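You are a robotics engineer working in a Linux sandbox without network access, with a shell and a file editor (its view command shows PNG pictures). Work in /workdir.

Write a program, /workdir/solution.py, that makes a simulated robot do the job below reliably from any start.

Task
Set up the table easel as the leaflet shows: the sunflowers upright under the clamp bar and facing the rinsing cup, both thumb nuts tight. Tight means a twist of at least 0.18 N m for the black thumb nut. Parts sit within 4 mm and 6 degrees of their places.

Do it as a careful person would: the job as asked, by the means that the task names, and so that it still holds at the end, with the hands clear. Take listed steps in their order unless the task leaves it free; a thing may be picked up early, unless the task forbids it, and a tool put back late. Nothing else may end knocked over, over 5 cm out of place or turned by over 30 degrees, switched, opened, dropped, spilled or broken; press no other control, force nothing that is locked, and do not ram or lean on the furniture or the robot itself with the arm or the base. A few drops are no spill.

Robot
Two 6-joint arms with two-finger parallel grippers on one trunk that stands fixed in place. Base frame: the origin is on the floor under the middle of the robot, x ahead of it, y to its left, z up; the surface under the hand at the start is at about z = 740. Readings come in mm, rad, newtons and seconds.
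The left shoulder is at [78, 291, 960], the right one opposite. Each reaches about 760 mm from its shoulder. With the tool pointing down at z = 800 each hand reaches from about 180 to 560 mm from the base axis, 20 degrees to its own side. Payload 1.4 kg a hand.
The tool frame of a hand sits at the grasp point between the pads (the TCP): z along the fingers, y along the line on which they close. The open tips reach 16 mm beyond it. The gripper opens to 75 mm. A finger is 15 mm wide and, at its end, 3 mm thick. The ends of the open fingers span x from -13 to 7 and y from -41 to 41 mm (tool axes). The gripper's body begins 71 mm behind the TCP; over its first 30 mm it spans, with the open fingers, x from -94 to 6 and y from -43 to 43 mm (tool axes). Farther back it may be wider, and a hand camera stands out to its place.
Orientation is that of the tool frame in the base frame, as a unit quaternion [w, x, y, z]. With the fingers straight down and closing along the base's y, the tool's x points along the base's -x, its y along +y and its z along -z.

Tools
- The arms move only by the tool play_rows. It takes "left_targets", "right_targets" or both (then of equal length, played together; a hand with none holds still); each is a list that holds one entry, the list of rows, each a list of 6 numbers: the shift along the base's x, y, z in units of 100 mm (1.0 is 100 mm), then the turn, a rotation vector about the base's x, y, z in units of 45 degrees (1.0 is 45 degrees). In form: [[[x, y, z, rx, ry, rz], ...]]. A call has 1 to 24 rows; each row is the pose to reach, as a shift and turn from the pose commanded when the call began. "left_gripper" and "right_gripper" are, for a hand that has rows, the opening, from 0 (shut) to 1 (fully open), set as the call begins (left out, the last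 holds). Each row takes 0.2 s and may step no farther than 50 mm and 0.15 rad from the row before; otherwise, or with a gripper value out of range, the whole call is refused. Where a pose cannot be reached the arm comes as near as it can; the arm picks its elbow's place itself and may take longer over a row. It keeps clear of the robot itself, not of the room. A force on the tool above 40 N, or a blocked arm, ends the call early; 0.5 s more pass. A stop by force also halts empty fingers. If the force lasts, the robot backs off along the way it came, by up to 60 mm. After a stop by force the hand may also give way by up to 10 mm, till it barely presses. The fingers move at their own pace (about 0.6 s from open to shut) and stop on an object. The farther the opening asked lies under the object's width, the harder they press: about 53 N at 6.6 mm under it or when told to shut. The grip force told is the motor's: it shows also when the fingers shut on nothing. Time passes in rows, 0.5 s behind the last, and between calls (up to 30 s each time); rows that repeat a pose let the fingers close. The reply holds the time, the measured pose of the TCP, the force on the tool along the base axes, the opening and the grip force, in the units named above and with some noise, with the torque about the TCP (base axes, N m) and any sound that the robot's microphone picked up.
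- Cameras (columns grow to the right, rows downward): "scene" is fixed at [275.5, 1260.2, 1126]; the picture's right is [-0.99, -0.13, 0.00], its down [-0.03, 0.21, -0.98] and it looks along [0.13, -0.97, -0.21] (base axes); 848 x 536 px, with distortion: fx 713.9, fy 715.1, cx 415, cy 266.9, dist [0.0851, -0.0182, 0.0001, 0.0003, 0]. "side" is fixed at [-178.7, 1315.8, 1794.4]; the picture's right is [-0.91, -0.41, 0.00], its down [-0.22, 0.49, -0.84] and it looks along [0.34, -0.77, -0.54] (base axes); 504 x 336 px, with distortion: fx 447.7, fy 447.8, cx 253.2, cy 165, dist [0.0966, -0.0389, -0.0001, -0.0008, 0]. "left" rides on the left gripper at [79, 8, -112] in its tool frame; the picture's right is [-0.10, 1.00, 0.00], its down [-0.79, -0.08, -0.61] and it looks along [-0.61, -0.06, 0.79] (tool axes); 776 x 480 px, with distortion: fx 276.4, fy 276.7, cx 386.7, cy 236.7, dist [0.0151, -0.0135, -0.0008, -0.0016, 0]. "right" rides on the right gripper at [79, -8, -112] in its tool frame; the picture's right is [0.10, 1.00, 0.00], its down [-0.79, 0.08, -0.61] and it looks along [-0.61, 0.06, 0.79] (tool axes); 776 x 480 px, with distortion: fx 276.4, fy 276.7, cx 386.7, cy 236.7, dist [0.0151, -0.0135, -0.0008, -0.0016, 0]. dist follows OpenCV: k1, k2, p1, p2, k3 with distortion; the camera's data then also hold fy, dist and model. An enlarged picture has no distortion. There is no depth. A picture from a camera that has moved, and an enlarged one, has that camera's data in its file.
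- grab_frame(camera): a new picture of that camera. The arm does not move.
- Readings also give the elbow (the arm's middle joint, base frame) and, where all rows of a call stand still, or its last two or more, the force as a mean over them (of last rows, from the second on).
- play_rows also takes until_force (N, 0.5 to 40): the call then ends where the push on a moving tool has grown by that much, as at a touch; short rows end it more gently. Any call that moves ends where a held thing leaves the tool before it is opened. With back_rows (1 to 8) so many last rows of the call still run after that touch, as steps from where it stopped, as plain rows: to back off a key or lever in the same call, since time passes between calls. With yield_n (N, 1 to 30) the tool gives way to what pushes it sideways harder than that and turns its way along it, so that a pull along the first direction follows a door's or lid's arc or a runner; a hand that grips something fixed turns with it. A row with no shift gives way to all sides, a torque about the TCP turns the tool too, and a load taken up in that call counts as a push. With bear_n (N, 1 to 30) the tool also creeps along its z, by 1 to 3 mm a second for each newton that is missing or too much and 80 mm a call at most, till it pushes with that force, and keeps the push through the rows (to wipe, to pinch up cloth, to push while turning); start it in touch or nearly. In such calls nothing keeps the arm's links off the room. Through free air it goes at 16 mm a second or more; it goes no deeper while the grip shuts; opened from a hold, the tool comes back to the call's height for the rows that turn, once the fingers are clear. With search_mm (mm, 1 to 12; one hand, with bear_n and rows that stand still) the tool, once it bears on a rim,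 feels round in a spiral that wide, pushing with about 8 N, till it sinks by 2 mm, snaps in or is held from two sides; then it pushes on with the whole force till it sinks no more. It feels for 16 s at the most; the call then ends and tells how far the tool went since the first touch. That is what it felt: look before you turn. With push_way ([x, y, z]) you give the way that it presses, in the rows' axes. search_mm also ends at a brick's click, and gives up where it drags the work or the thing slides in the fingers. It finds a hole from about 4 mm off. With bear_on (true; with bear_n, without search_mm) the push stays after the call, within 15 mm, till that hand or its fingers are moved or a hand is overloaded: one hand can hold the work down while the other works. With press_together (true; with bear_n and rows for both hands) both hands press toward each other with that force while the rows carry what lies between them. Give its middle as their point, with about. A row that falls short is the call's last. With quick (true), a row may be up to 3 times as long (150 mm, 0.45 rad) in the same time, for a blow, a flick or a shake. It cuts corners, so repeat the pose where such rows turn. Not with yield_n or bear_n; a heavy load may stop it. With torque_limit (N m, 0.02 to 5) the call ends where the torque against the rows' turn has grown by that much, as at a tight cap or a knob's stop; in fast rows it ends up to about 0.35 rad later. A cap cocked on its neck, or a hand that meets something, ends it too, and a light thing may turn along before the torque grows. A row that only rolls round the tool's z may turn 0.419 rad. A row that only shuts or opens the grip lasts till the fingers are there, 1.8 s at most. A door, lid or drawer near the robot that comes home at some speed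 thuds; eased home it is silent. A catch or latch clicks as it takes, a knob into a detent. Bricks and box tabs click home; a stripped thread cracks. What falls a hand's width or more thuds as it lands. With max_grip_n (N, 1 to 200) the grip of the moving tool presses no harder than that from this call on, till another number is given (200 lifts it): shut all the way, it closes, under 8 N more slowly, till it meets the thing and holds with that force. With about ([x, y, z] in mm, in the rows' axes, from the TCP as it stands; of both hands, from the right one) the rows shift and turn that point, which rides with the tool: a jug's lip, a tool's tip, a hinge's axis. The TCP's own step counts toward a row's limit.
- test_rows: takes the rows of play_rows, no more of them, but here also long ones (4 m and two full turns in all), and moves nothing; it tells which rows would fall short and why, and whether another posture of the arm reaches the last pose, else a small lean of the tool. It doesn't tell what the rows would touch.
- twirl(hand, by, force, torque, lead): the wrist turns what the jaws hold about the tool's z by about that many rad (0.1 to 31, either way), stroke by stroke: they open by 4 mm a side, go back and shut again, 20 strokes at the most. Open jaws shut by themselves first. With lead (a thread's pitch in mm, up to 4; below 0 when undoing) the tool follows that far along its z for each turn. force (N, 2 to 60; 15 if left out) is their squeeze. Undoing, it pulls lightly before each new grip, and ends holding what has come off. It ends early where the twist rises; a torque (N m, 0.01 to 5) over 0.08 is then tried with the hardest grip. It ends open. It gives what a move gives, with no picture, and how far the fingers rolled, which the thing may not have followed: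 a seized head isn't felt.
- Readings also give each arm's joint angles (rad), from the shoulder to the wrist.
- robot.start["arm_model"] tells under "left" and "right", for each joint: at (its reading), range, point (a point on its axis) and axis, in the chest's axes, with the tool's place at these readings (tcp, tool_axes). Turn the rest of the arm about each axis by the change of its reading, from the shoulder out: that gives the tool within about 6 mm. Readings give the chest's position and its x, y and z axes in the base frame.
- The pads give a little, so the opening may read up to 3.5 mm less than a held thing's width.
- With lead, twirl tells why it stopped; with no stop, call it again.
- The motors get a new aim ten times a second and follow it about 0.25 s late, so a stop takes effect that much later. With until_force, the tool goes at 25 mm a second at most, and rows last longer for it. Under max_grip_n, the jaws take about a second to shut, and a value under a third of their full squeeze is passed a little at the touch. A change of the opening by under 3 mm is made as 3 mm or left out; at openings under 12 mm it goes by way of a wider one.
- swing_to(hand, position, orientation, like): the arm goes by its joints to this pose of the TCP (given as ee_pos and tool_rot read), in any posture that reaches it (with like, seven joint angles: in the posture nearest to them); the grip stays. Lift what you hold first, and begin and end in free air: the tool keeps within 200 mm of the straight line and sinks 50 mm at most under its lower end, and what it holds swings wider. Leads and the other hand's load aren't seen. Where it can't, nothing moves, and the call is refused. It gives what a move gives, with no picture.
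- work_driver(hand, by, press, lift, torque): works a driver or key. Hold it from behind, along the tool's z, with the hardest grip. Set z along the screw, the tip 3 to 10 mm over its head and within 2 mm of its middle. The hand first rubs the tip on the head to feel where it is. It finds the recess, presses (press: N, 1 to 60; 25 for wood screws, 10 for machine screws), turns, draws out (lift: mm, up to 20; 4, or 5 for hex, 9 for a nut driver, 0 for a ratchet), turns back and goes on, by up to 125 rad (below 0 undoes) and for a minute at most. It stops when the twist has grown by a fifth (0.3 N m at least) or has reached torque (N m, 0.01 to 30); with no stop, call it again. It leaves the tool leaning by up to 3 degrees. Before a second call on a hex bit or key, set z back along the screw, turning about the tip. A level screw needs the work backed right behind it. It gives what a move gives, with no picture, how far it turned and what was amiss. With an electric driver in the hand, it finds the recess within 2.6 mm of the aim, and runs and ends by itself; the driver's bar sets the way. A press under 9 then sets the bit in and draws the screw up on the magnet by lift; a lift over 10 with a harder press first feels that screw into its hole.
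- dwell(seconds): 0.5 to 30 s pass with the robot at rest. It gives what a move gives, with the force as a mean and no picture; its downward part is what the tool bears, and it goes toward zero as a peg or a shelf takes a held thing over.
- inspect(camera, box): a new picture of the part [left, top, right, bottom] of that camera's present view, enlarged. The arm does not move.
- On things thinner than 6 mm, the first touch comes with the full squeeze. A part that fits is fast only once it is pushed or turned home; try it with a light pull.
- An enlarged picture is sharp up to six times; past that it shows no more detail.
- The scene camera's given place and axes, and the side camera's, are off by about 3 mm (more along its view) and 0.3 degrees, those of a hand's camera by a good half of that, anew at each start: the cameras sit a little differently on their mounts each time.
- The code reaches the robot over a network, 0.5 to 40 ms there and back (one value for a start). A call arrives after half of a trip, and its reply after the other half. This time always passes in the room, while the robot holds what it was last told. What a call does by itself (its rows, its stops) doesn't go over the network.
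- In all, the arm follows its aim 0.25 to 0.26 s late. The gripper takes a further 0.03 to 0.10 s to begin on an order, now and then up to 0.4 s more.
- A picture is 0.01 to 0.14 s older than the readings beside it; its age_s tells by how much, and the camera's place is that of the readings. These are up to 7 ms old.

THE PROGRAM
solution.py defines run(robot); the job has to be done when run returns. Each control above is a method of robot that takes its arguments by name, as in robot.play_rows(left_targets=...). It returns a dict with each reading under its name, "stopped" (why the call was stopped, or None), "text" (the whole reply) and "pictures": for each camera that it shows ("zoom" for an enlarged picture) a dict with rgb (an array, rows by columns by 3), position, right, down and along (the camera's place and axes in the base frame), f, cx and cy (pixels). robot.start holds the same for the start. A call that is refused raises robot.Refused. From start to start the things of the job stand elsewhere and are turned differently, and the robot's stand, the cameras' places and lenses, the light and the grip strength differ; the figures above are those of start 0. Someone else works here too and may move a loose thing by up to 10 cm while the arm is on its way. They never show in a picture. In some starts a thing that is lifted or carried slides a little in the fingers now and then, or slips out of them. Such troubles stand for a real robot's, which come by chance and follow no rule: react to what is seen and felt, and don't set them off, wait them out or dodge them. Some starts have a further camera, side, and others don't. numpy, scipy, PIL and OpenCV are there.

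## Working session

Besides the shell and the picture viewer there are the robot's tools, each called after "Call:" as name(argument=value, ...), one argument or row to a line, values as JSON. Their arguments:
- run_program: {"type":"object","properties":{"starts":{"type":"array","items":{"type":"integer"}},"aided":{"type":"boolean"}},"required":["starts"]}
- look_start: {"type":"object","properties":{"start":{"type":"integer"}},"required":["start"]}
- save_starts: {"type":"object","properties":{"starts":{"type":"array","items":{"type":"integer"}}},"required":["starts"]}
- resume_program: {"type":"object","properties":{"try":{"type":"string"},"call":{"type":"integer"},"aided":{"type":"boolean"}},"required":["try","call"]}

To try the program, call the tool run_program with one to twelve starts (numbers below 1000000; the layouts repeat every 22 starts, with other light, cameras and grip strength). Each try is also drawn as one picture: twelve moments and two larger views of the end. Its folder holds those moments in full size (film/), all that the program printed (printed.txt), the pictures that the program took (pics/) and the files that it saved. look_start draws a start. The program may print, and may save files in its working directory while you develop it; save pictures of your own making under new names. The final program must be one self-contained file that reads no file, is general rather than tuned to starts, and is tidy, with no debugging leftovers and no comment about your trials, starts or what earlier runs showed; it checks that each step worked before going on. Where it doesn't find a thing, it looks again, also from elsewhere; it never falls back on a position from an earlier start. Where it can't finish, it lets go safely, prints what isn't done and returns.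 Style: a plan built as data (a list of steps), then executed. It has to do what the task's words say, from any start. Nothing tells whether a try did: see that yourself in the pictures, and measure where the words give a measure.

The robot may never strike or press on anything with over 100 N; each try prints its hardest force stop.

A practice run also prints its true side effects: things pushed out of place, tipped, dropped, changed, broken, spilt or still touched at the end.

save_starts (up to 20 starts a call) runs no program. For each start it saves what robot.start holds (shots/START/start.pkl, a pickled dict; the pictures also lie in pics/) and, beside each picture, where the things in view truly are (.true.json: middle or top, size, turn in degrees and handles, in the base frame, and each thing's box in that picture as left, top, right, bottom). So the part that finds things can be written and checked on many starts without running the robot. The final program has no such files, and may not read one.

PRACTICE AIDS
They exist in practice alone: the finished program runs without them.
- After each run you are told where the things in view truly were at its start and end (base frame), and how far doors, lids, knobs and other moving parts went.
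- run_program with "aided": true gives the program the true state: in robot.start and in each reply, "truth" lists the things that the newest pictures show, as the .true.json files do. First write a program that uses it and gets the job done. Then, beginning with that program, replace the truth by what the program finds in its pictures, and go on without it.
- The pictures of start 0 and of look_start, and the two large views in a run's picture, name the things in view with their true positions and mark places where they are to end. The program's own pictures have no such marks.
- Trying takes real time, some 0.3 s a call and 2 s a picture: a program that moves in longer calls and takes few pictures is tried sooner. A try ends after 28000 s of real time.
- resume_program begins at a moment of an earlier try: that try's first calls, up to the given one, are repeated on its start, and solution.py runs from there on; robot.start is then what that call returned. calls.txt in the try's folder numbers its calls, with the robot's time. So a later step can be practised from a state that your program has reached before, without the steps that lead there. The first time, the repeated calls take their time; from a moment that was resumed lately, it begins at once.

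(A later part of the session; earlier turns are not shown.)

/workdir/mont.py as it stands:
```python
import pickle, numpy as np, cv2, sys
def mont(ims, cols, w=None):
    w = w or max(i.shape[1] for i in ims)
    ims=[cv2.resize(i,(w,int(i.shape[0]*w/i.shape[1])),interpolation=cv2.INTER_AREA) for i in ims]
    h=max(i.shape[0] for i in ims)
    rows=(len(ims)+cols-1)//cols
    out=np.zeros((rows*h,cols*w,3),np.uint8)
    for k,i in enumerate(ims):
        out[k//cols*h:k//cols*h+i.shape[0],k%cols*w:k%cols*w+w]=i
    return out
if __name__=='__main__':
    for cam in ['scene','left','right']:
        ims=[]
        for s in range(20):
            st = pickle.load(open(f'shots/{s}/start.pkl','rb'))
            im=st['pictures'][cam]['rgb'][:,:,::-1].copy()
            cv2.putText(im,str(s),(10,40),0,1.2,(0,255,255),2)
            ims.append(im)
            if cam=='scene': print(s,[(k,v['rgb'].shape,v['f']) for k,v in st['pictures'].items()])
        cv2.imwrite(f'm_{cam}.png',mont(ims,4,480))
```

View /workdir/m_scene.png

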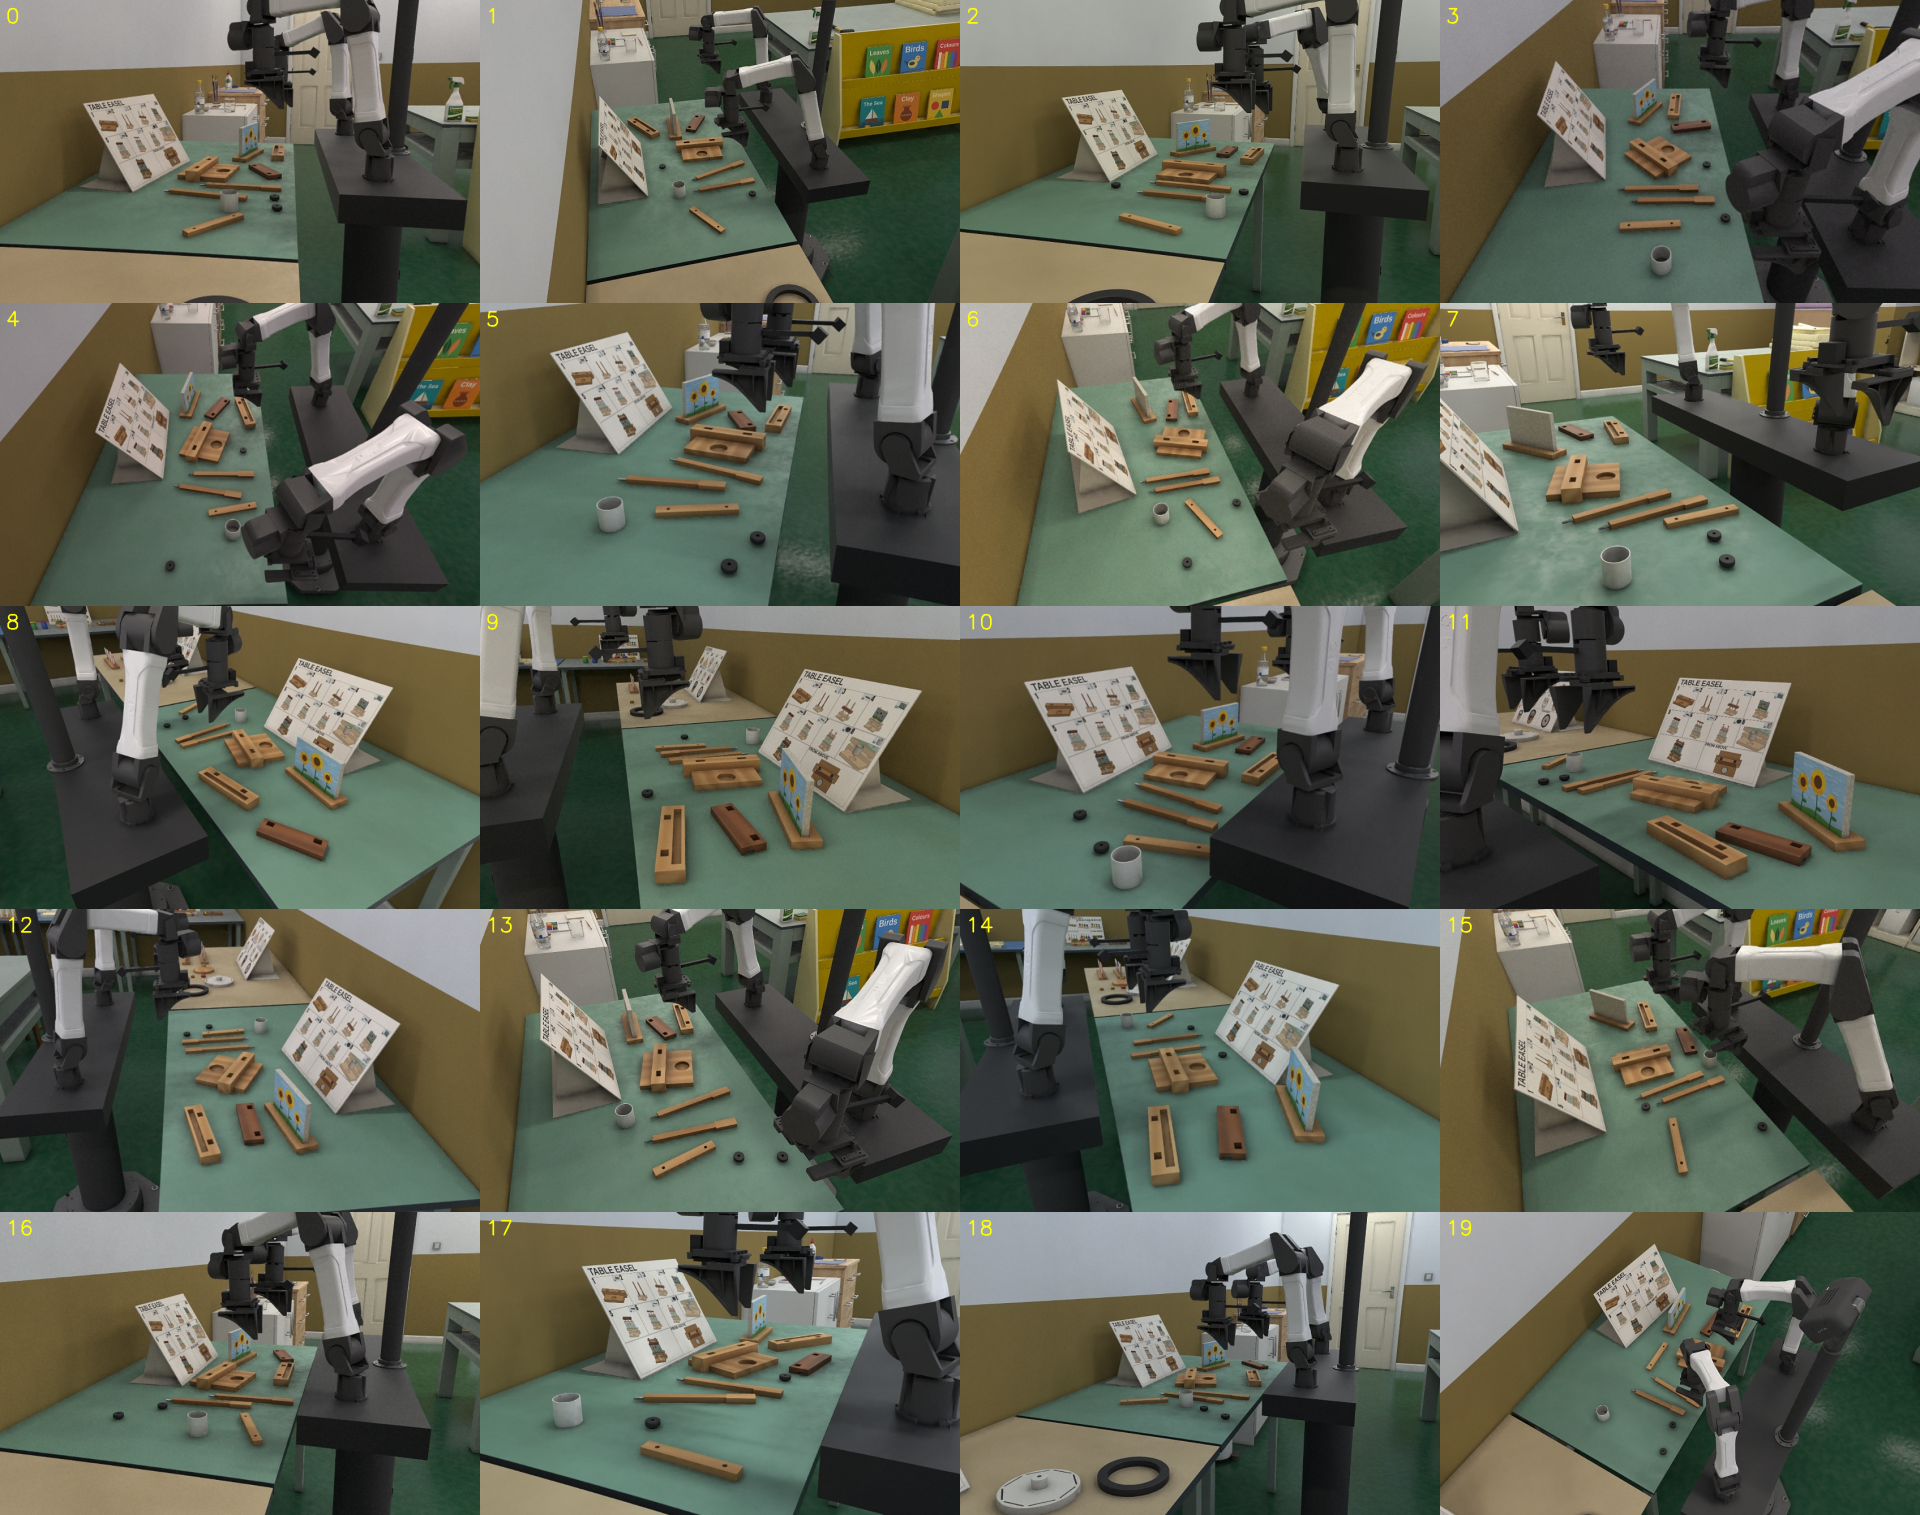

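View /workdir/m_left.png

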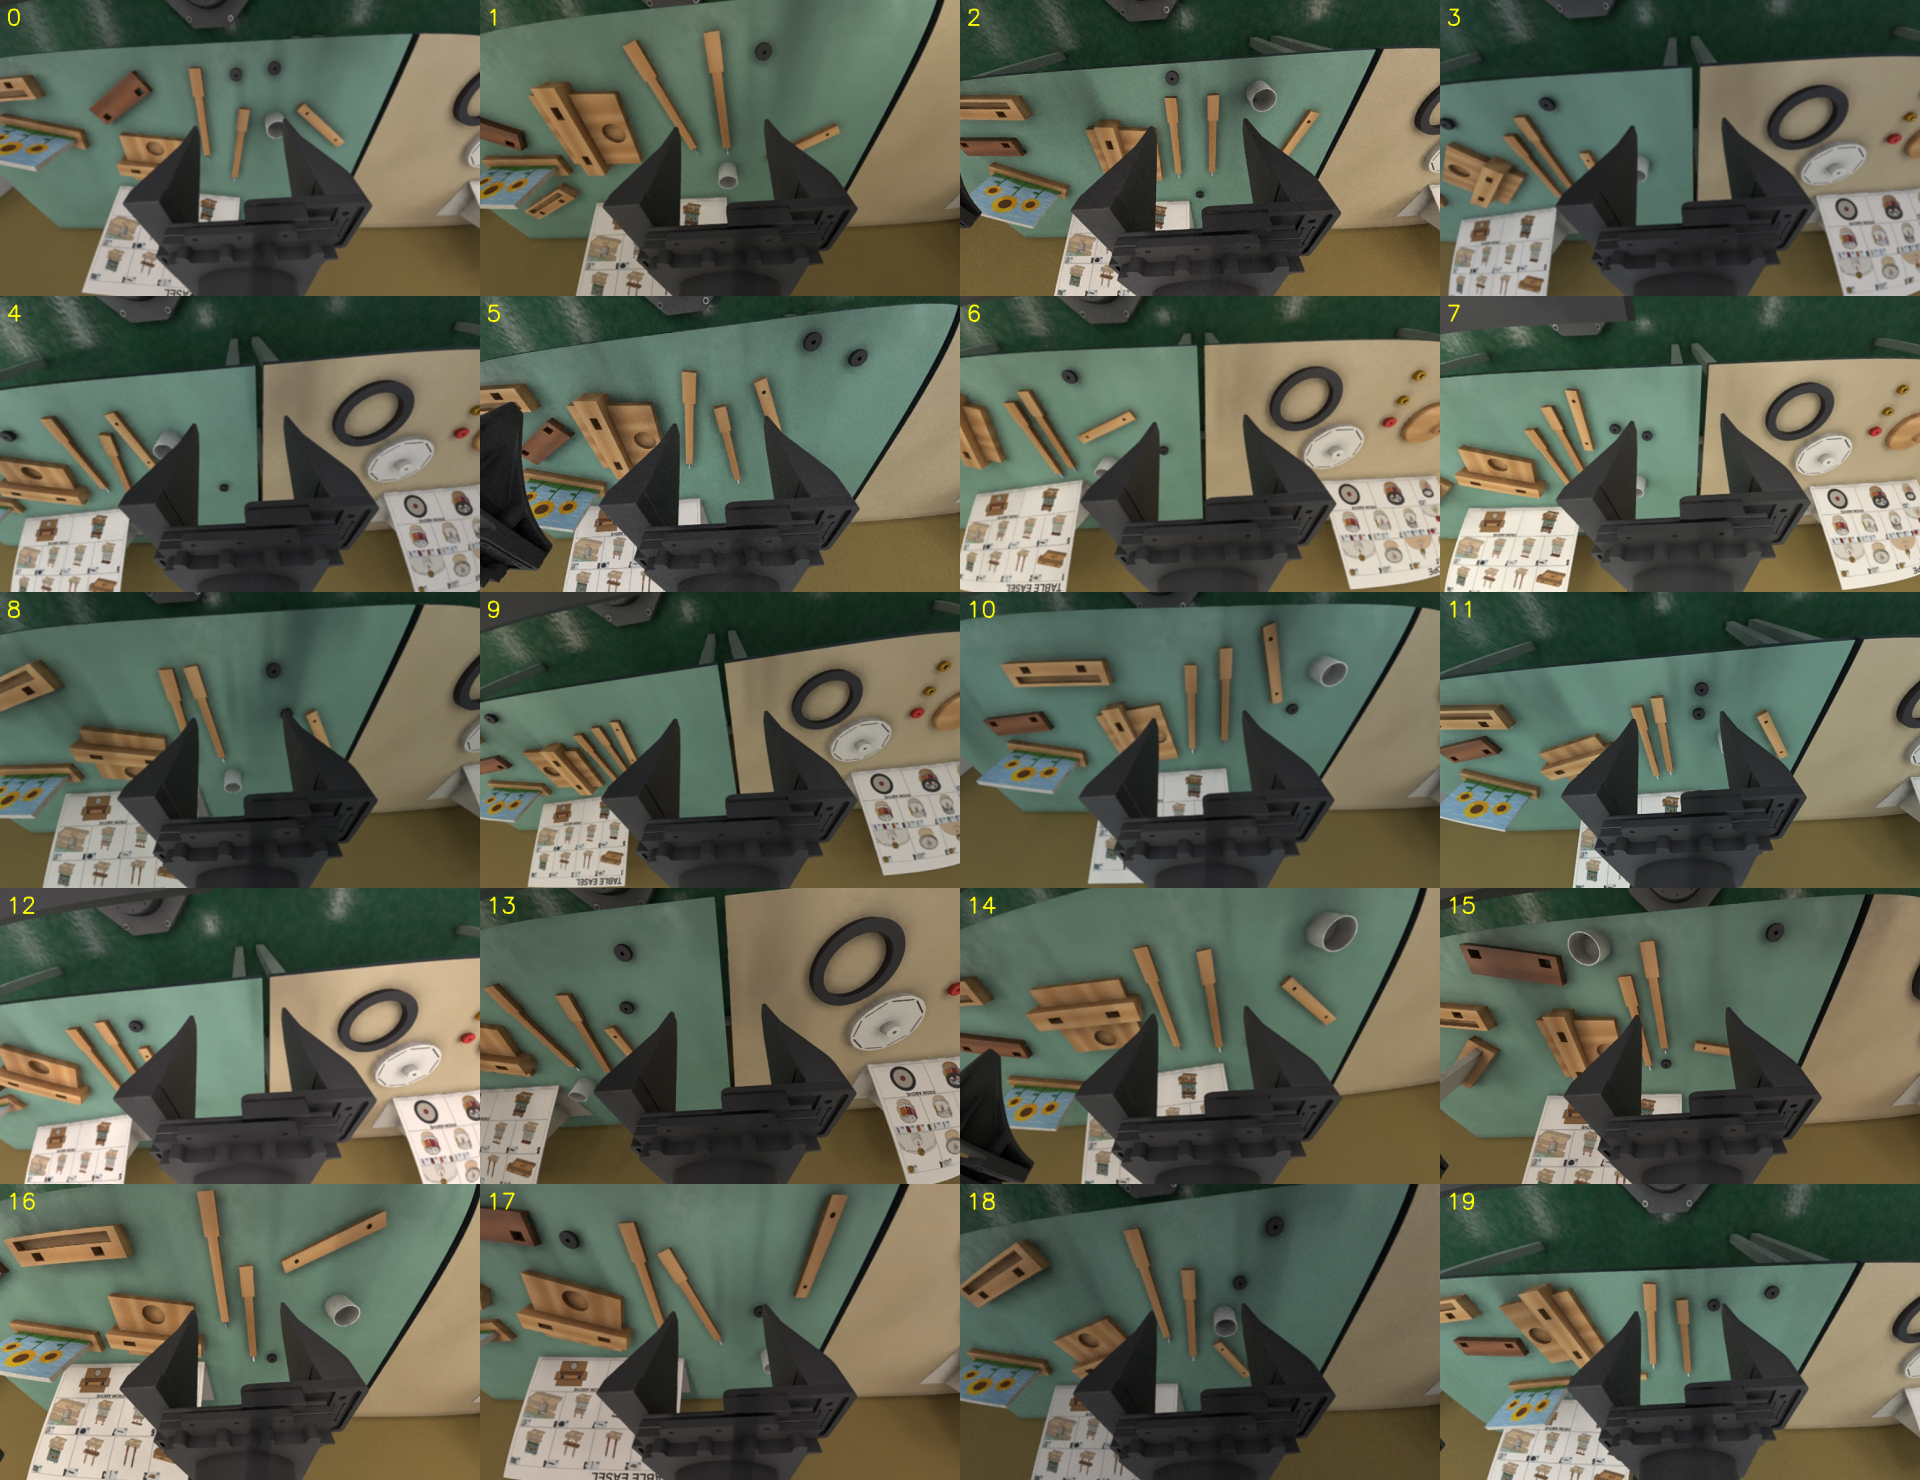

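```bash
cd /workdir; cat > solution.py <<'EOF'
import numpy as np, time, os, sys
def run(robot):
    print(os.getcwd(), sys.version, os.cpu_count(), os.listdir('.'))
    t=time.time()
    for box in ([365,145,625,375],[385,165,505,240],[495,165,625,245],[380,220,500,295],[485,225,610,305],[365,280,490,360],[470,285,600,365]):
        r = robot.inspect(camera='scene', box=box)
        print(r['text'], time.time()-t)
    r = robot.play_rows(right_targets=[[[0.1*k,0,0,0,0,0] for k in range(1,6)]])
    print(time.time()-t)
    print(r['text']); print(r.keys(), r['pictures'].keys(), type(r['pictures']))
    r = robot.play_rows(right_targets=[[[0.0,0,0,0,0,0]]])
    print(time.time()-t)
    print(r['text'])
    r = robot.dwell(seconds=1)
    print(time.time()-t)
    print(r['text'])
    r = robot.grab_frame(camera='left')
    print(time.time()-t)
    print(r['text'], r.keys(), {k:v for k,v in r['pictures']['left'].items() if k!='rgb'})
    r = robot.test_rows(right_targets=[[[0.0,0,3,0,0,0]]])
    print(time.time()-t)
    print(r['text'], r.keys())
EOF
```

```text
(no output)
```

Call:
run_program(
  starts=[11],
)

```text
start 11: the program ran to its end; ended at 4 s after 12 calls; force stops 0; side effects: none; picture: runs/003_start11/film.png
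truly, at the start (base frame, mm): easel foot middle [610.0, -94.0, 760.0], turned 105.0 degrees; easel upright middle [567.0, 90.0, 747.0], turned -89.0 degrees; easel upright middle [549.0, 135.0, 747.0], turned -90.0 degrees; easel ledge middle [427.0, -317.0, 753.0], turned -95.0 degrees; sunflower canvas middle [684.0, -417.0, 811.0], turned -120.0 degrees; dark clamp bar middle [528.0, -394.0, 749.0], turned -82.0 degrees; easel head bar middle [551.0, 406.0, 747.0], turned -148.0 degrees; rinsing cup middle [540.0, 293.0, 765.0], turned 170.0 degrees; black thumb nut middle [467.0, 222.0, 747.0], turned 117.0 degrees; black thumb nut middle [410.0, 229.0, 747.0], turned 81.0 degrees
truly, at the end (base frame, mm): easel foot middle [610.0, -94.0, 760.0], turned 105.0 degrees; easel upright middle [567.0, 90.0, 747.0], turned -89.0 degrees; easel upright middle [549.0, 135.0, 747.0], turned -90.0 degrees; easel ledge middle [427.0, -317.0, 753.0], turned -95.0 degrees; sunflower canvas middle [684.0, -417.0, 811.0], turned -120.0 degrees; dark clamp bar middle [528.0, -394.0, 749.0], turned -82.0 degrees; easel head bar middle [551.0, 406.0, 747.0], turned -148.0 degrees; rinsing cup middle [540.0, 293.0, 765.0], turned 170.0 degrees; black thumb nut middle [467.0, 222.0, 747.0], turned 117.0 degrees; black thumb nut middle [410.0, 229.0, 747.0], turned 81.0 degrees
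_grasp_force', 'right_joint angles', 'right_elbow', "right joints allow a turn about the tool's z of", 'chest position', 'chest axes', 'pictures']) dict_keys([]) <class 'dict'>
9.188743591308594
time: 2.4
left_ee_pos: [346.7, 188.8, 965.6]
left_tool_rot: [0.002, 0.001, 1.0, -0.005]
left_contact_force: [0.6, 1.5, 0.0]
left_mean force: [0.28, 0.16, -0.04]
left_ft_torque: [0.01, 0.0, -0.01]
left_width: 75.0
left_grasp_force: 0.0
left_joint angles: [0.319, 0.288, 0.0, 1.552, 1.295, 1.562, 0.319]
left_elbow: [150.0, 270.1, 1212.9]
right_ee_pos: [354.0, -131.9, 965.8]
right_tool_rot: [0.008, 0.0, 1.0, 0.011]
right_contact_force: [-4.1, -0.6, -1.4]
right_mean force: [-4.3, -1.18, -1.7]
right_ft_torque: [0.0, -0.06, -0.04]
right_width: 75.0
right_grasp_force: 0.0
right_joint angles: [0.457, 0.387, 0.0, 1.415, 1.316, 1.56, 0.457]
right_elbow: [167.0, -247.0, 1204.1]
right joints allow a turn about the tool's z of: [1.571, -2.618]
chest position: [0.0, -0.0, 959.9]
chest axes: [[1.0, 0.0, 0.0], [0.0, 1.0, 0.0], [0.0, 0.0, 1.0]]
10.783621549606323
time: 3.9
left_ee_pos: [346.7, 188.8, 965.6]
left_tool_rot: [0.002, 0.001, 1.0, -0.005]
left_contact_force: [1.0, -0.9, -0.4]
left_mean force: [-0.06, -0.03, -0.32]
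left_ft_torque: [-0.01, 0.01, 0.02]
left_width: 75.0
left_grasp_force: 0.0
left_joint angles: [0.319, 0.288, 0.0, 1.552, 1.295, 1.562, 0.319]
left_elbow: [150.0, 270.1, 1212.9]
right_ee_pos: [354.1, -131.9, 965.8]
right_tool_rot: [0.008, 0.0, 1.0, 0.011]
right_contact_force: [-4.1, -1.3, -1.0]
right_mean force: [-4.05, -0.98, -1.83]
right_ft_torque: [0.06, -0.08, -0.04]
right_width: 75.0
right_grasp_force: 0.2
right_joint angles: [0.457, 0.387, 0.0, 1.415, 1.316, 1.56, 0.457]
right_elbow: [167.0, -247.0, 1204.1]
chest position: [0.0, -0.0, 959.9]
chest axes: [[1.0, 0.0, 0.0], [0.0, 1.0, 0.0], [0.0, 0.0, 1.0]]
11.940638065338135
taken dict_keys(['stopped', 'text', 'taken', 'pictures']) {'position': array([ 266.7,  198.4, 1079. ]), 'right': array([ 0.0999,  0.9949, -0.0125]), 'down': array([ 0.7843, -0.071 ,  0.6164]), 'along': array([ 0.6123, -0.0713, -0.7874]), 'f': 276.4, 'cx': 386.7, 'cy': 236.7, 'fy': 276.7, 'dist': array([ 0.0151, -0.0135, -0.0008, -0.0016,  0.    ]), 'model': 'radial', 'age_s': 0.089}
12.130790710449219
right hand would fall short: row 1 (row 1: joint 4 at its end (1 is at the shoulder); short by 252.0 mm and 0.0 rad; no clear posture reaches the last pose from here) dict_keys(['stopped', 'text', 'right hand would fall short', 'pictures'])
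```

```bash
cd /workdir; head -40 runs/003_start11/printed.txt | cut -c1-400; ls runs/003_start11/pics; cat runs/003_start11/calls.txt
```

```text
/workdir/runs/003_start11 3.13.15 (main, Aug  5 2026, 12:25:43) [GCC 15.3.0] 2 ['.link', 'solution.py', 'printed.txt', 'pics']
2.36 times; it has an f, cx and cy of its own 1.3490715026855469
7.08 times; it has an f, cx and cy of its own 2.1963000297546387
6.59 times; it has an f, cx and cy of its own 3.007162570953369
7.08 times; it has an f, cx and cy of its own 3.767160415649414
6.77 times; it has an f, cx and cy of its own 4.496442556381226
6.76 times; it has an f, cx and cy of its own 5.355848789215088
6.57 times; it has an f, cx and cy of its own 6.499451160430908
8.279984474182129
time: 1.7
left_ee_pos: [346.7, 188.8, 965.6]
left_tool_rot: [0.002, 0.001, 1.0, -0.005]
left_contact_force: [0.0, -0.1, 0.2]
left_ft_torque: [0.05, -0.03, -0.02]
left_width: 75.0
left_grasp_force: 0.0
left_joint angles: [0.319, 0.288, 0.0, 1.552, 1.295, 1.562, 0.319]
left_elbow: [150.0, 270.1, 1212.9]
right_ee_pos: [353.8, -132.0, 965.7]
right_tool_rot: [0.008, 0.0, 1.0, 0.01]
right_contact_force: [-7.0, -2.9, -2.6]
right_ft_torque: [0.01, -0.08, -0.03]
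right_width: 75.0
right_grasp_force: 0.0
right_joint angles: [0.457, 0.387, 0.0, 1.415, 1.318, 1.56, 0.457]
right_elbow: [167.0, -247.0, 1204.1]
right joints allow a turn about the tool's z of: [1.571, -2.618]
chest position: [0.0, -0.0, 959.9]
chest axes: [[1.0, 0.0, 0.0], [0.0, 1.0, 0.0], [0.0, 0.0, 1.0]]
dict_keys(['stopped', 'text', 'time', 'left_ee_pos', 'left_tool_rot', 'left_contact_force', 'left_ft_torque', 'left_width', 'left_grasp_force', 'left_joint angles', 'left_elbow', 'right_ee_pos', 'right_tool_rot', 'right_contact_force', 'right_ft_torque', 'right_width', 'right_grasp_force', 'right_joint angles', 'right_elbow', "right joints allow a turn about the tool's z of", 'chest position', 'ch
9.188743591308594
time: 2.4
left_ee_pos: [346.7, 188.8, 965.6]
left_tool_rot: [0.002, 0.001, 1.0, -0.005]
left_contact_force: [0.6, 1.5, 0.0]
left_mean force: [0.28, 0.16, -0.04]
left_ft_torque: [0.01, 0.0, -0.01]
left_width: 75.0
left_grasp_force: 0.0
left_joint angles: [0.319, 0.288, 0.0, 1.552, 1.295, 1.562, 0.319]
000_left.json
000_left.png
000_right.json
000_right.png
000_scene.json
000_scene.png
000_side.json
000_side.png
001_zoom.json
001_zoom.png
002_zoom.json
002_zoom.png
003_zoom.json
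003_zoom.png
004_zoom.json
004_zoom.png
005_zoom.json
005_zoom.png
006_zoom.json
006_zoom.png
007_zoom.json
007_zoom.png
011_left.json
011_left.png
1 0.1 s inspect
2 0.1 s inspect
3 0.1 s inspect
4 0.1 s inspect
5 0.1 s inspect
6 0.1 s inspect
7 0.2 s inspect
8 1.7 s play_rows
9 2.4 s play_rows
10 3.9 s dwell
11 3.9 s grab_frame
12 3.9 s test_rows
```

```bash
cd /workdir; python3 -c "
from mont import *
ims=[cv2.imread(f'runs/003_start11/pics/00{k}_zoom.png') for k in range(2,8)]
cv2.imwrite('v.png',mont(ims,2))
"
```

```text
(no output)
```

View /workdir/v.png

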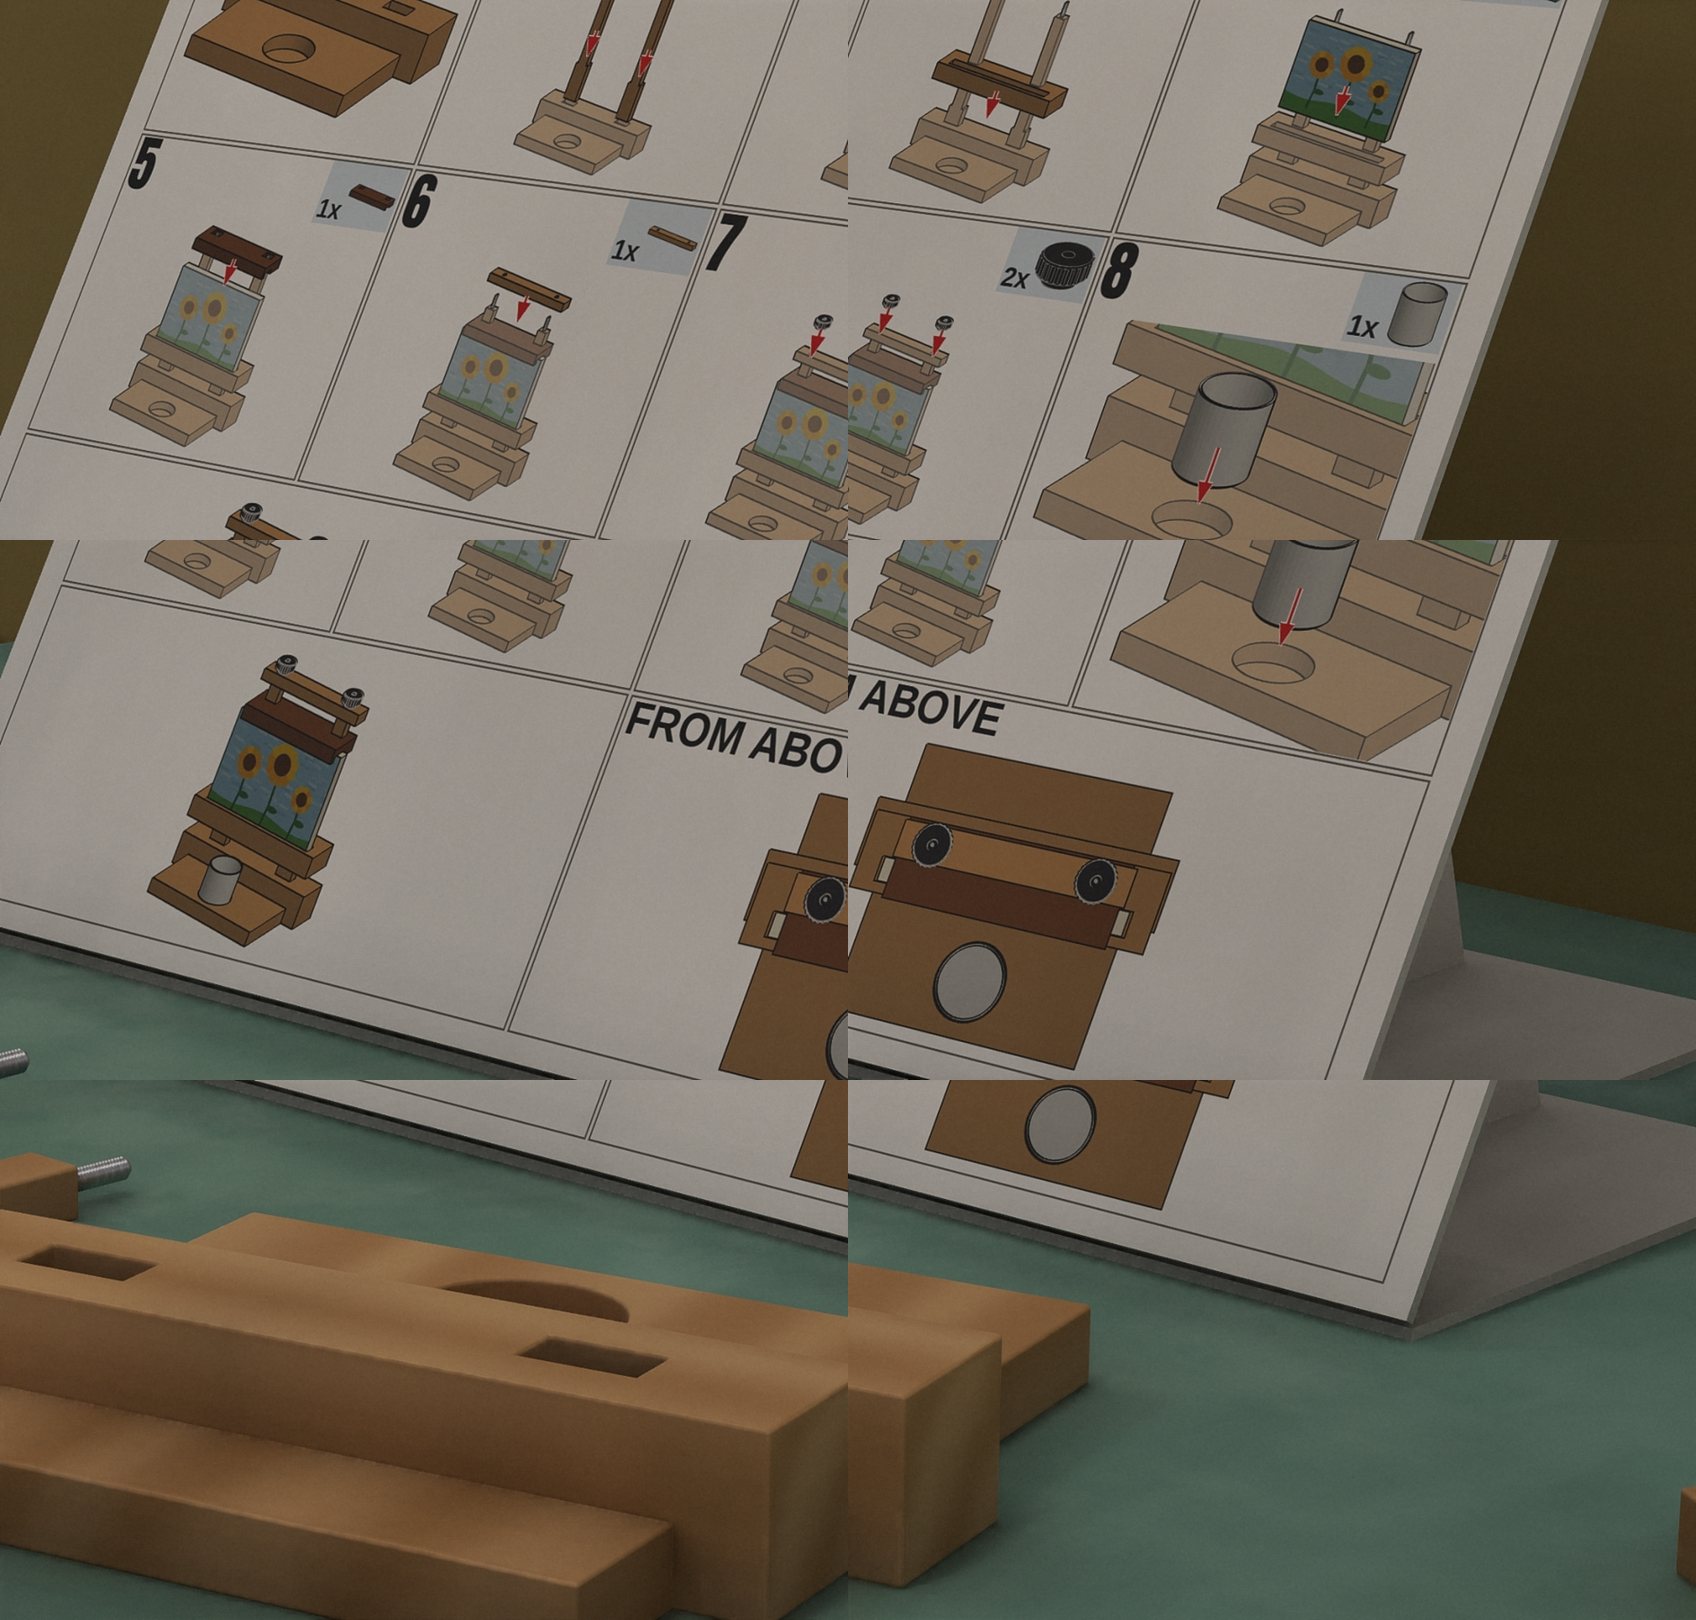

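```bash
cd /workdir; cat > k0.py <<'EOF'
import pickle, numpy as np
from scipy.spatial.transform import Rotation as Rot
np.set_printoptions(precision=3,suppress=True,linewidth=150)
for side in ['left','right']:
  acc=[]
  for s in range(20):
    st = pickle.load(open(f'shots/{s}/start.pkl','rb'))
    m=st['arm_model'][side]
    idx=[0,1,3,4,5,6]
    P=np.array(m['point'])[idx]; A=np.array(m['axis'])[idx]; q=np.array(m['at'])[idx]
    A/=np.linalg.norm(A,axis=1)[:,None]
    tcp=np.array(m['tcp']); R=np.array(m['tool_axes']).T
    ref=np.array([0,0,np.pi/2,np.pi/2,np.pi/2,0])
    for j in range(6):
        r=Rot.from_rotvec(A[j]*(ref[j]-q[j])).as_matrix()
        P[j+1:]=(P[j+1:]-P[j])@r.T+P[j]; A[j+1:]=A[j+1:]@r.T; tcp=r@(tcp-P[j])+P[j]; R=r@R
    acc.append(np.vstack([P,A,tcp,R]))
  acc=np.array(acc)
  print(side); print(np.hstack([acc.mean(0),acc.std(0)]))
  print(m['range'])
EOF
python3 k0.py
cat > solution.py <<'EOF'
def run(robot):
    for box in ([380,0,620,210],):
        r = robot.inspect(camera='scene', box=box)
    robot.play_rows(left_targets=[[[0,0,-0.06*k,0,0,0.16*k] for k in range(1,14)]],left_gripper=0.25)
    robot.inspect(camera='scene', box=[380,20,620,230])
EOF
```

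```text
left
[[ 60.    300.    -40.9     0.      0.      0.   ]
 [ 80.007 299.983  -0.      0.032   0.029   0.   ]
 [ 80.    299.976 263.996   0.034   0.025   0.024]
 [325.004 299.986 324.009   0.031   0.02    0.037]
 [364.502 300.005 249.987   0.027   0.028   0.036]
 [324.995 300.012 214.709   0.023   0.023   0.028]
 [  0.      0.     -1.      0.      0.      0.   ]
 [ -0.      1.      0.      0.      0.      0.   ]
 [ -0.      1.     -0.      0.      0.      0.   ]
 [ -0.      1.      0.      0.      0.      0.   ]
 [  1.      0.     -0.      0.      0.      0.   ]
 [ -0.      0.      1.      0.      0.      0.   ]
 [281.009 299.999  83.689   0.033   0.039   0.034]
 [ -1.     -0.      0.      0.      0.      0.   ]
 [ -0.      1.     -0.      0.      0.      0.   ]
 [  0.      0.     -1.      0.      0.      0.   ]]
[[-2.58309, 3.01942], [-1.53589, 2.05949], [0.0, 0.0], [0.03491, 3.05433], [-1.53589, 1.53589], [0.03491, 3.10669], [-2.05949, 2.05949]]
right
[[  60.    -300.     -40.9      0.       0.       0.   ]
 [  79.995 -299.973   -0.       0.029    0.024    0.   ]
 [  79.995 -299.972  264.011    0.026    0.031    0.029]
 [ 325.001 -299.98   324.005    0.035    0.027    0.035]
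 [ 364.499 -300.014  250.006    0.038    0.023    0.046]
 [ 325.013 -300.007  214.714    0.031    0.031    0.035]
 [   0.       0.       1.       0.       0.       0.   ]
 [   0.       1.       0.       0.       0.       0.   ]
 [   0.       1.       0.       0.       0.       0.   ]
 [   0.       1.      -0.       0.       0.       0.   ]
 [  -1.       0.      -0.       0.       0.       0.   ]
 [   0.      -0.      -1.       0.       0.       0.   ]
 [ 280.999 -300.005   83.709    0.042    0.035    0.029]
 [  -1.       0.       0.       0.       0.       0.   ]
 [  -0.       1.      -0.       0.       0.       0.   ]
 [  -0.      -0.      -1.       0.       0.       0.   ]]
[[-2.58309, 3.01942], [-1.53589, 2.05949], [0.0, 0.0], [0.03491, 3.05433], [-1.53589, 1.53589], [0.03491, 3.10669], [-2.05949, 2.05949]]
```

Call:
run_program(
  starts=[0],
)

```text
start 0: the program ran to its end; ended at 3 s after 3 calls; force stops 0; side effects: none; picture: runs/004_start0/film.png
truly, at the start (base frame, mm): easel foot middle [542.0, -96.0, 760.0], turned -98.0 degrees; easel upright middle [417.0, 58.0, 747.0], turned -92.0 degrees; easel upright middle [513.0, 146.0, 747.0], turned -99.0 degrees; easel ledge middle [311.0, -426.0, 753.0], turned 90.0 degrees; sunflower canvas middle [433.0, -385.0, 811.0], turned -106.0 degrees; dark clamp bar middle [351.0, -131.0, 749.0], turned -60.0 degrees; easel head bar middle [441.0, 364.0, 747.0], turned 48.0 degrees; rinsing cup middle [423.0, 242.0, 765.0], turned -160.0 degrees; black thumb nut middle [305.0, 150.0, 747.0], turned -152.0 degrees; black thumb nut middle [296.0, 233.0, 747.0], turned 144.0 degrees; canvas block middle [433.0, -385.0, 749.0], turned -106.0 degrees
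truly, at the end (base frame, mm): easel foot middle [542.0, -96.0, 760.0], turned -98.0 degrees; easel upright middle [417.0, 58.0, 747.0], turned -92.0 degrees; easel upright middle [513.0, 146.0, 747.0], turned -99.0 degrees; easel ledge middle [311.0, -426.0, 753.0], turned 90.0 degrees; sunflower canvas middle [433.0, -385.0, 811.0], turned -106.0 degrees; dark clamp bar middle [351.0, -131.0, 749.0], turned -60.0 degrees; easel head bar middle [441.0, 364.0, 747.0], turned 48.0 degrees; rinsing cup middle [423.0, 242.0, 765.0], turned -160.0 degrees; black thumb nut middle [305.0, 150.0, 747.0], turned -152.0 degrees; black thumb nut middle [296.0, 233.0, 747.0], turned 144.0 degrees; canvas block middle [433.0, -385.0, 749.0], turned -106.0 degrees
```

```bash
cd /workdir; python3 -c "
from mont import *
import glob
ims=[cv2.imread(f) for f in sorted(glob.glob('runs/004_start0/pics/*zoom.png'))]
ims=[(255*(i/255.)**0.55).astype(np.uint8) for i in ims]
cv2.imwrite('v.png',mont(ims,2))
"
```

```text
(no output)
```

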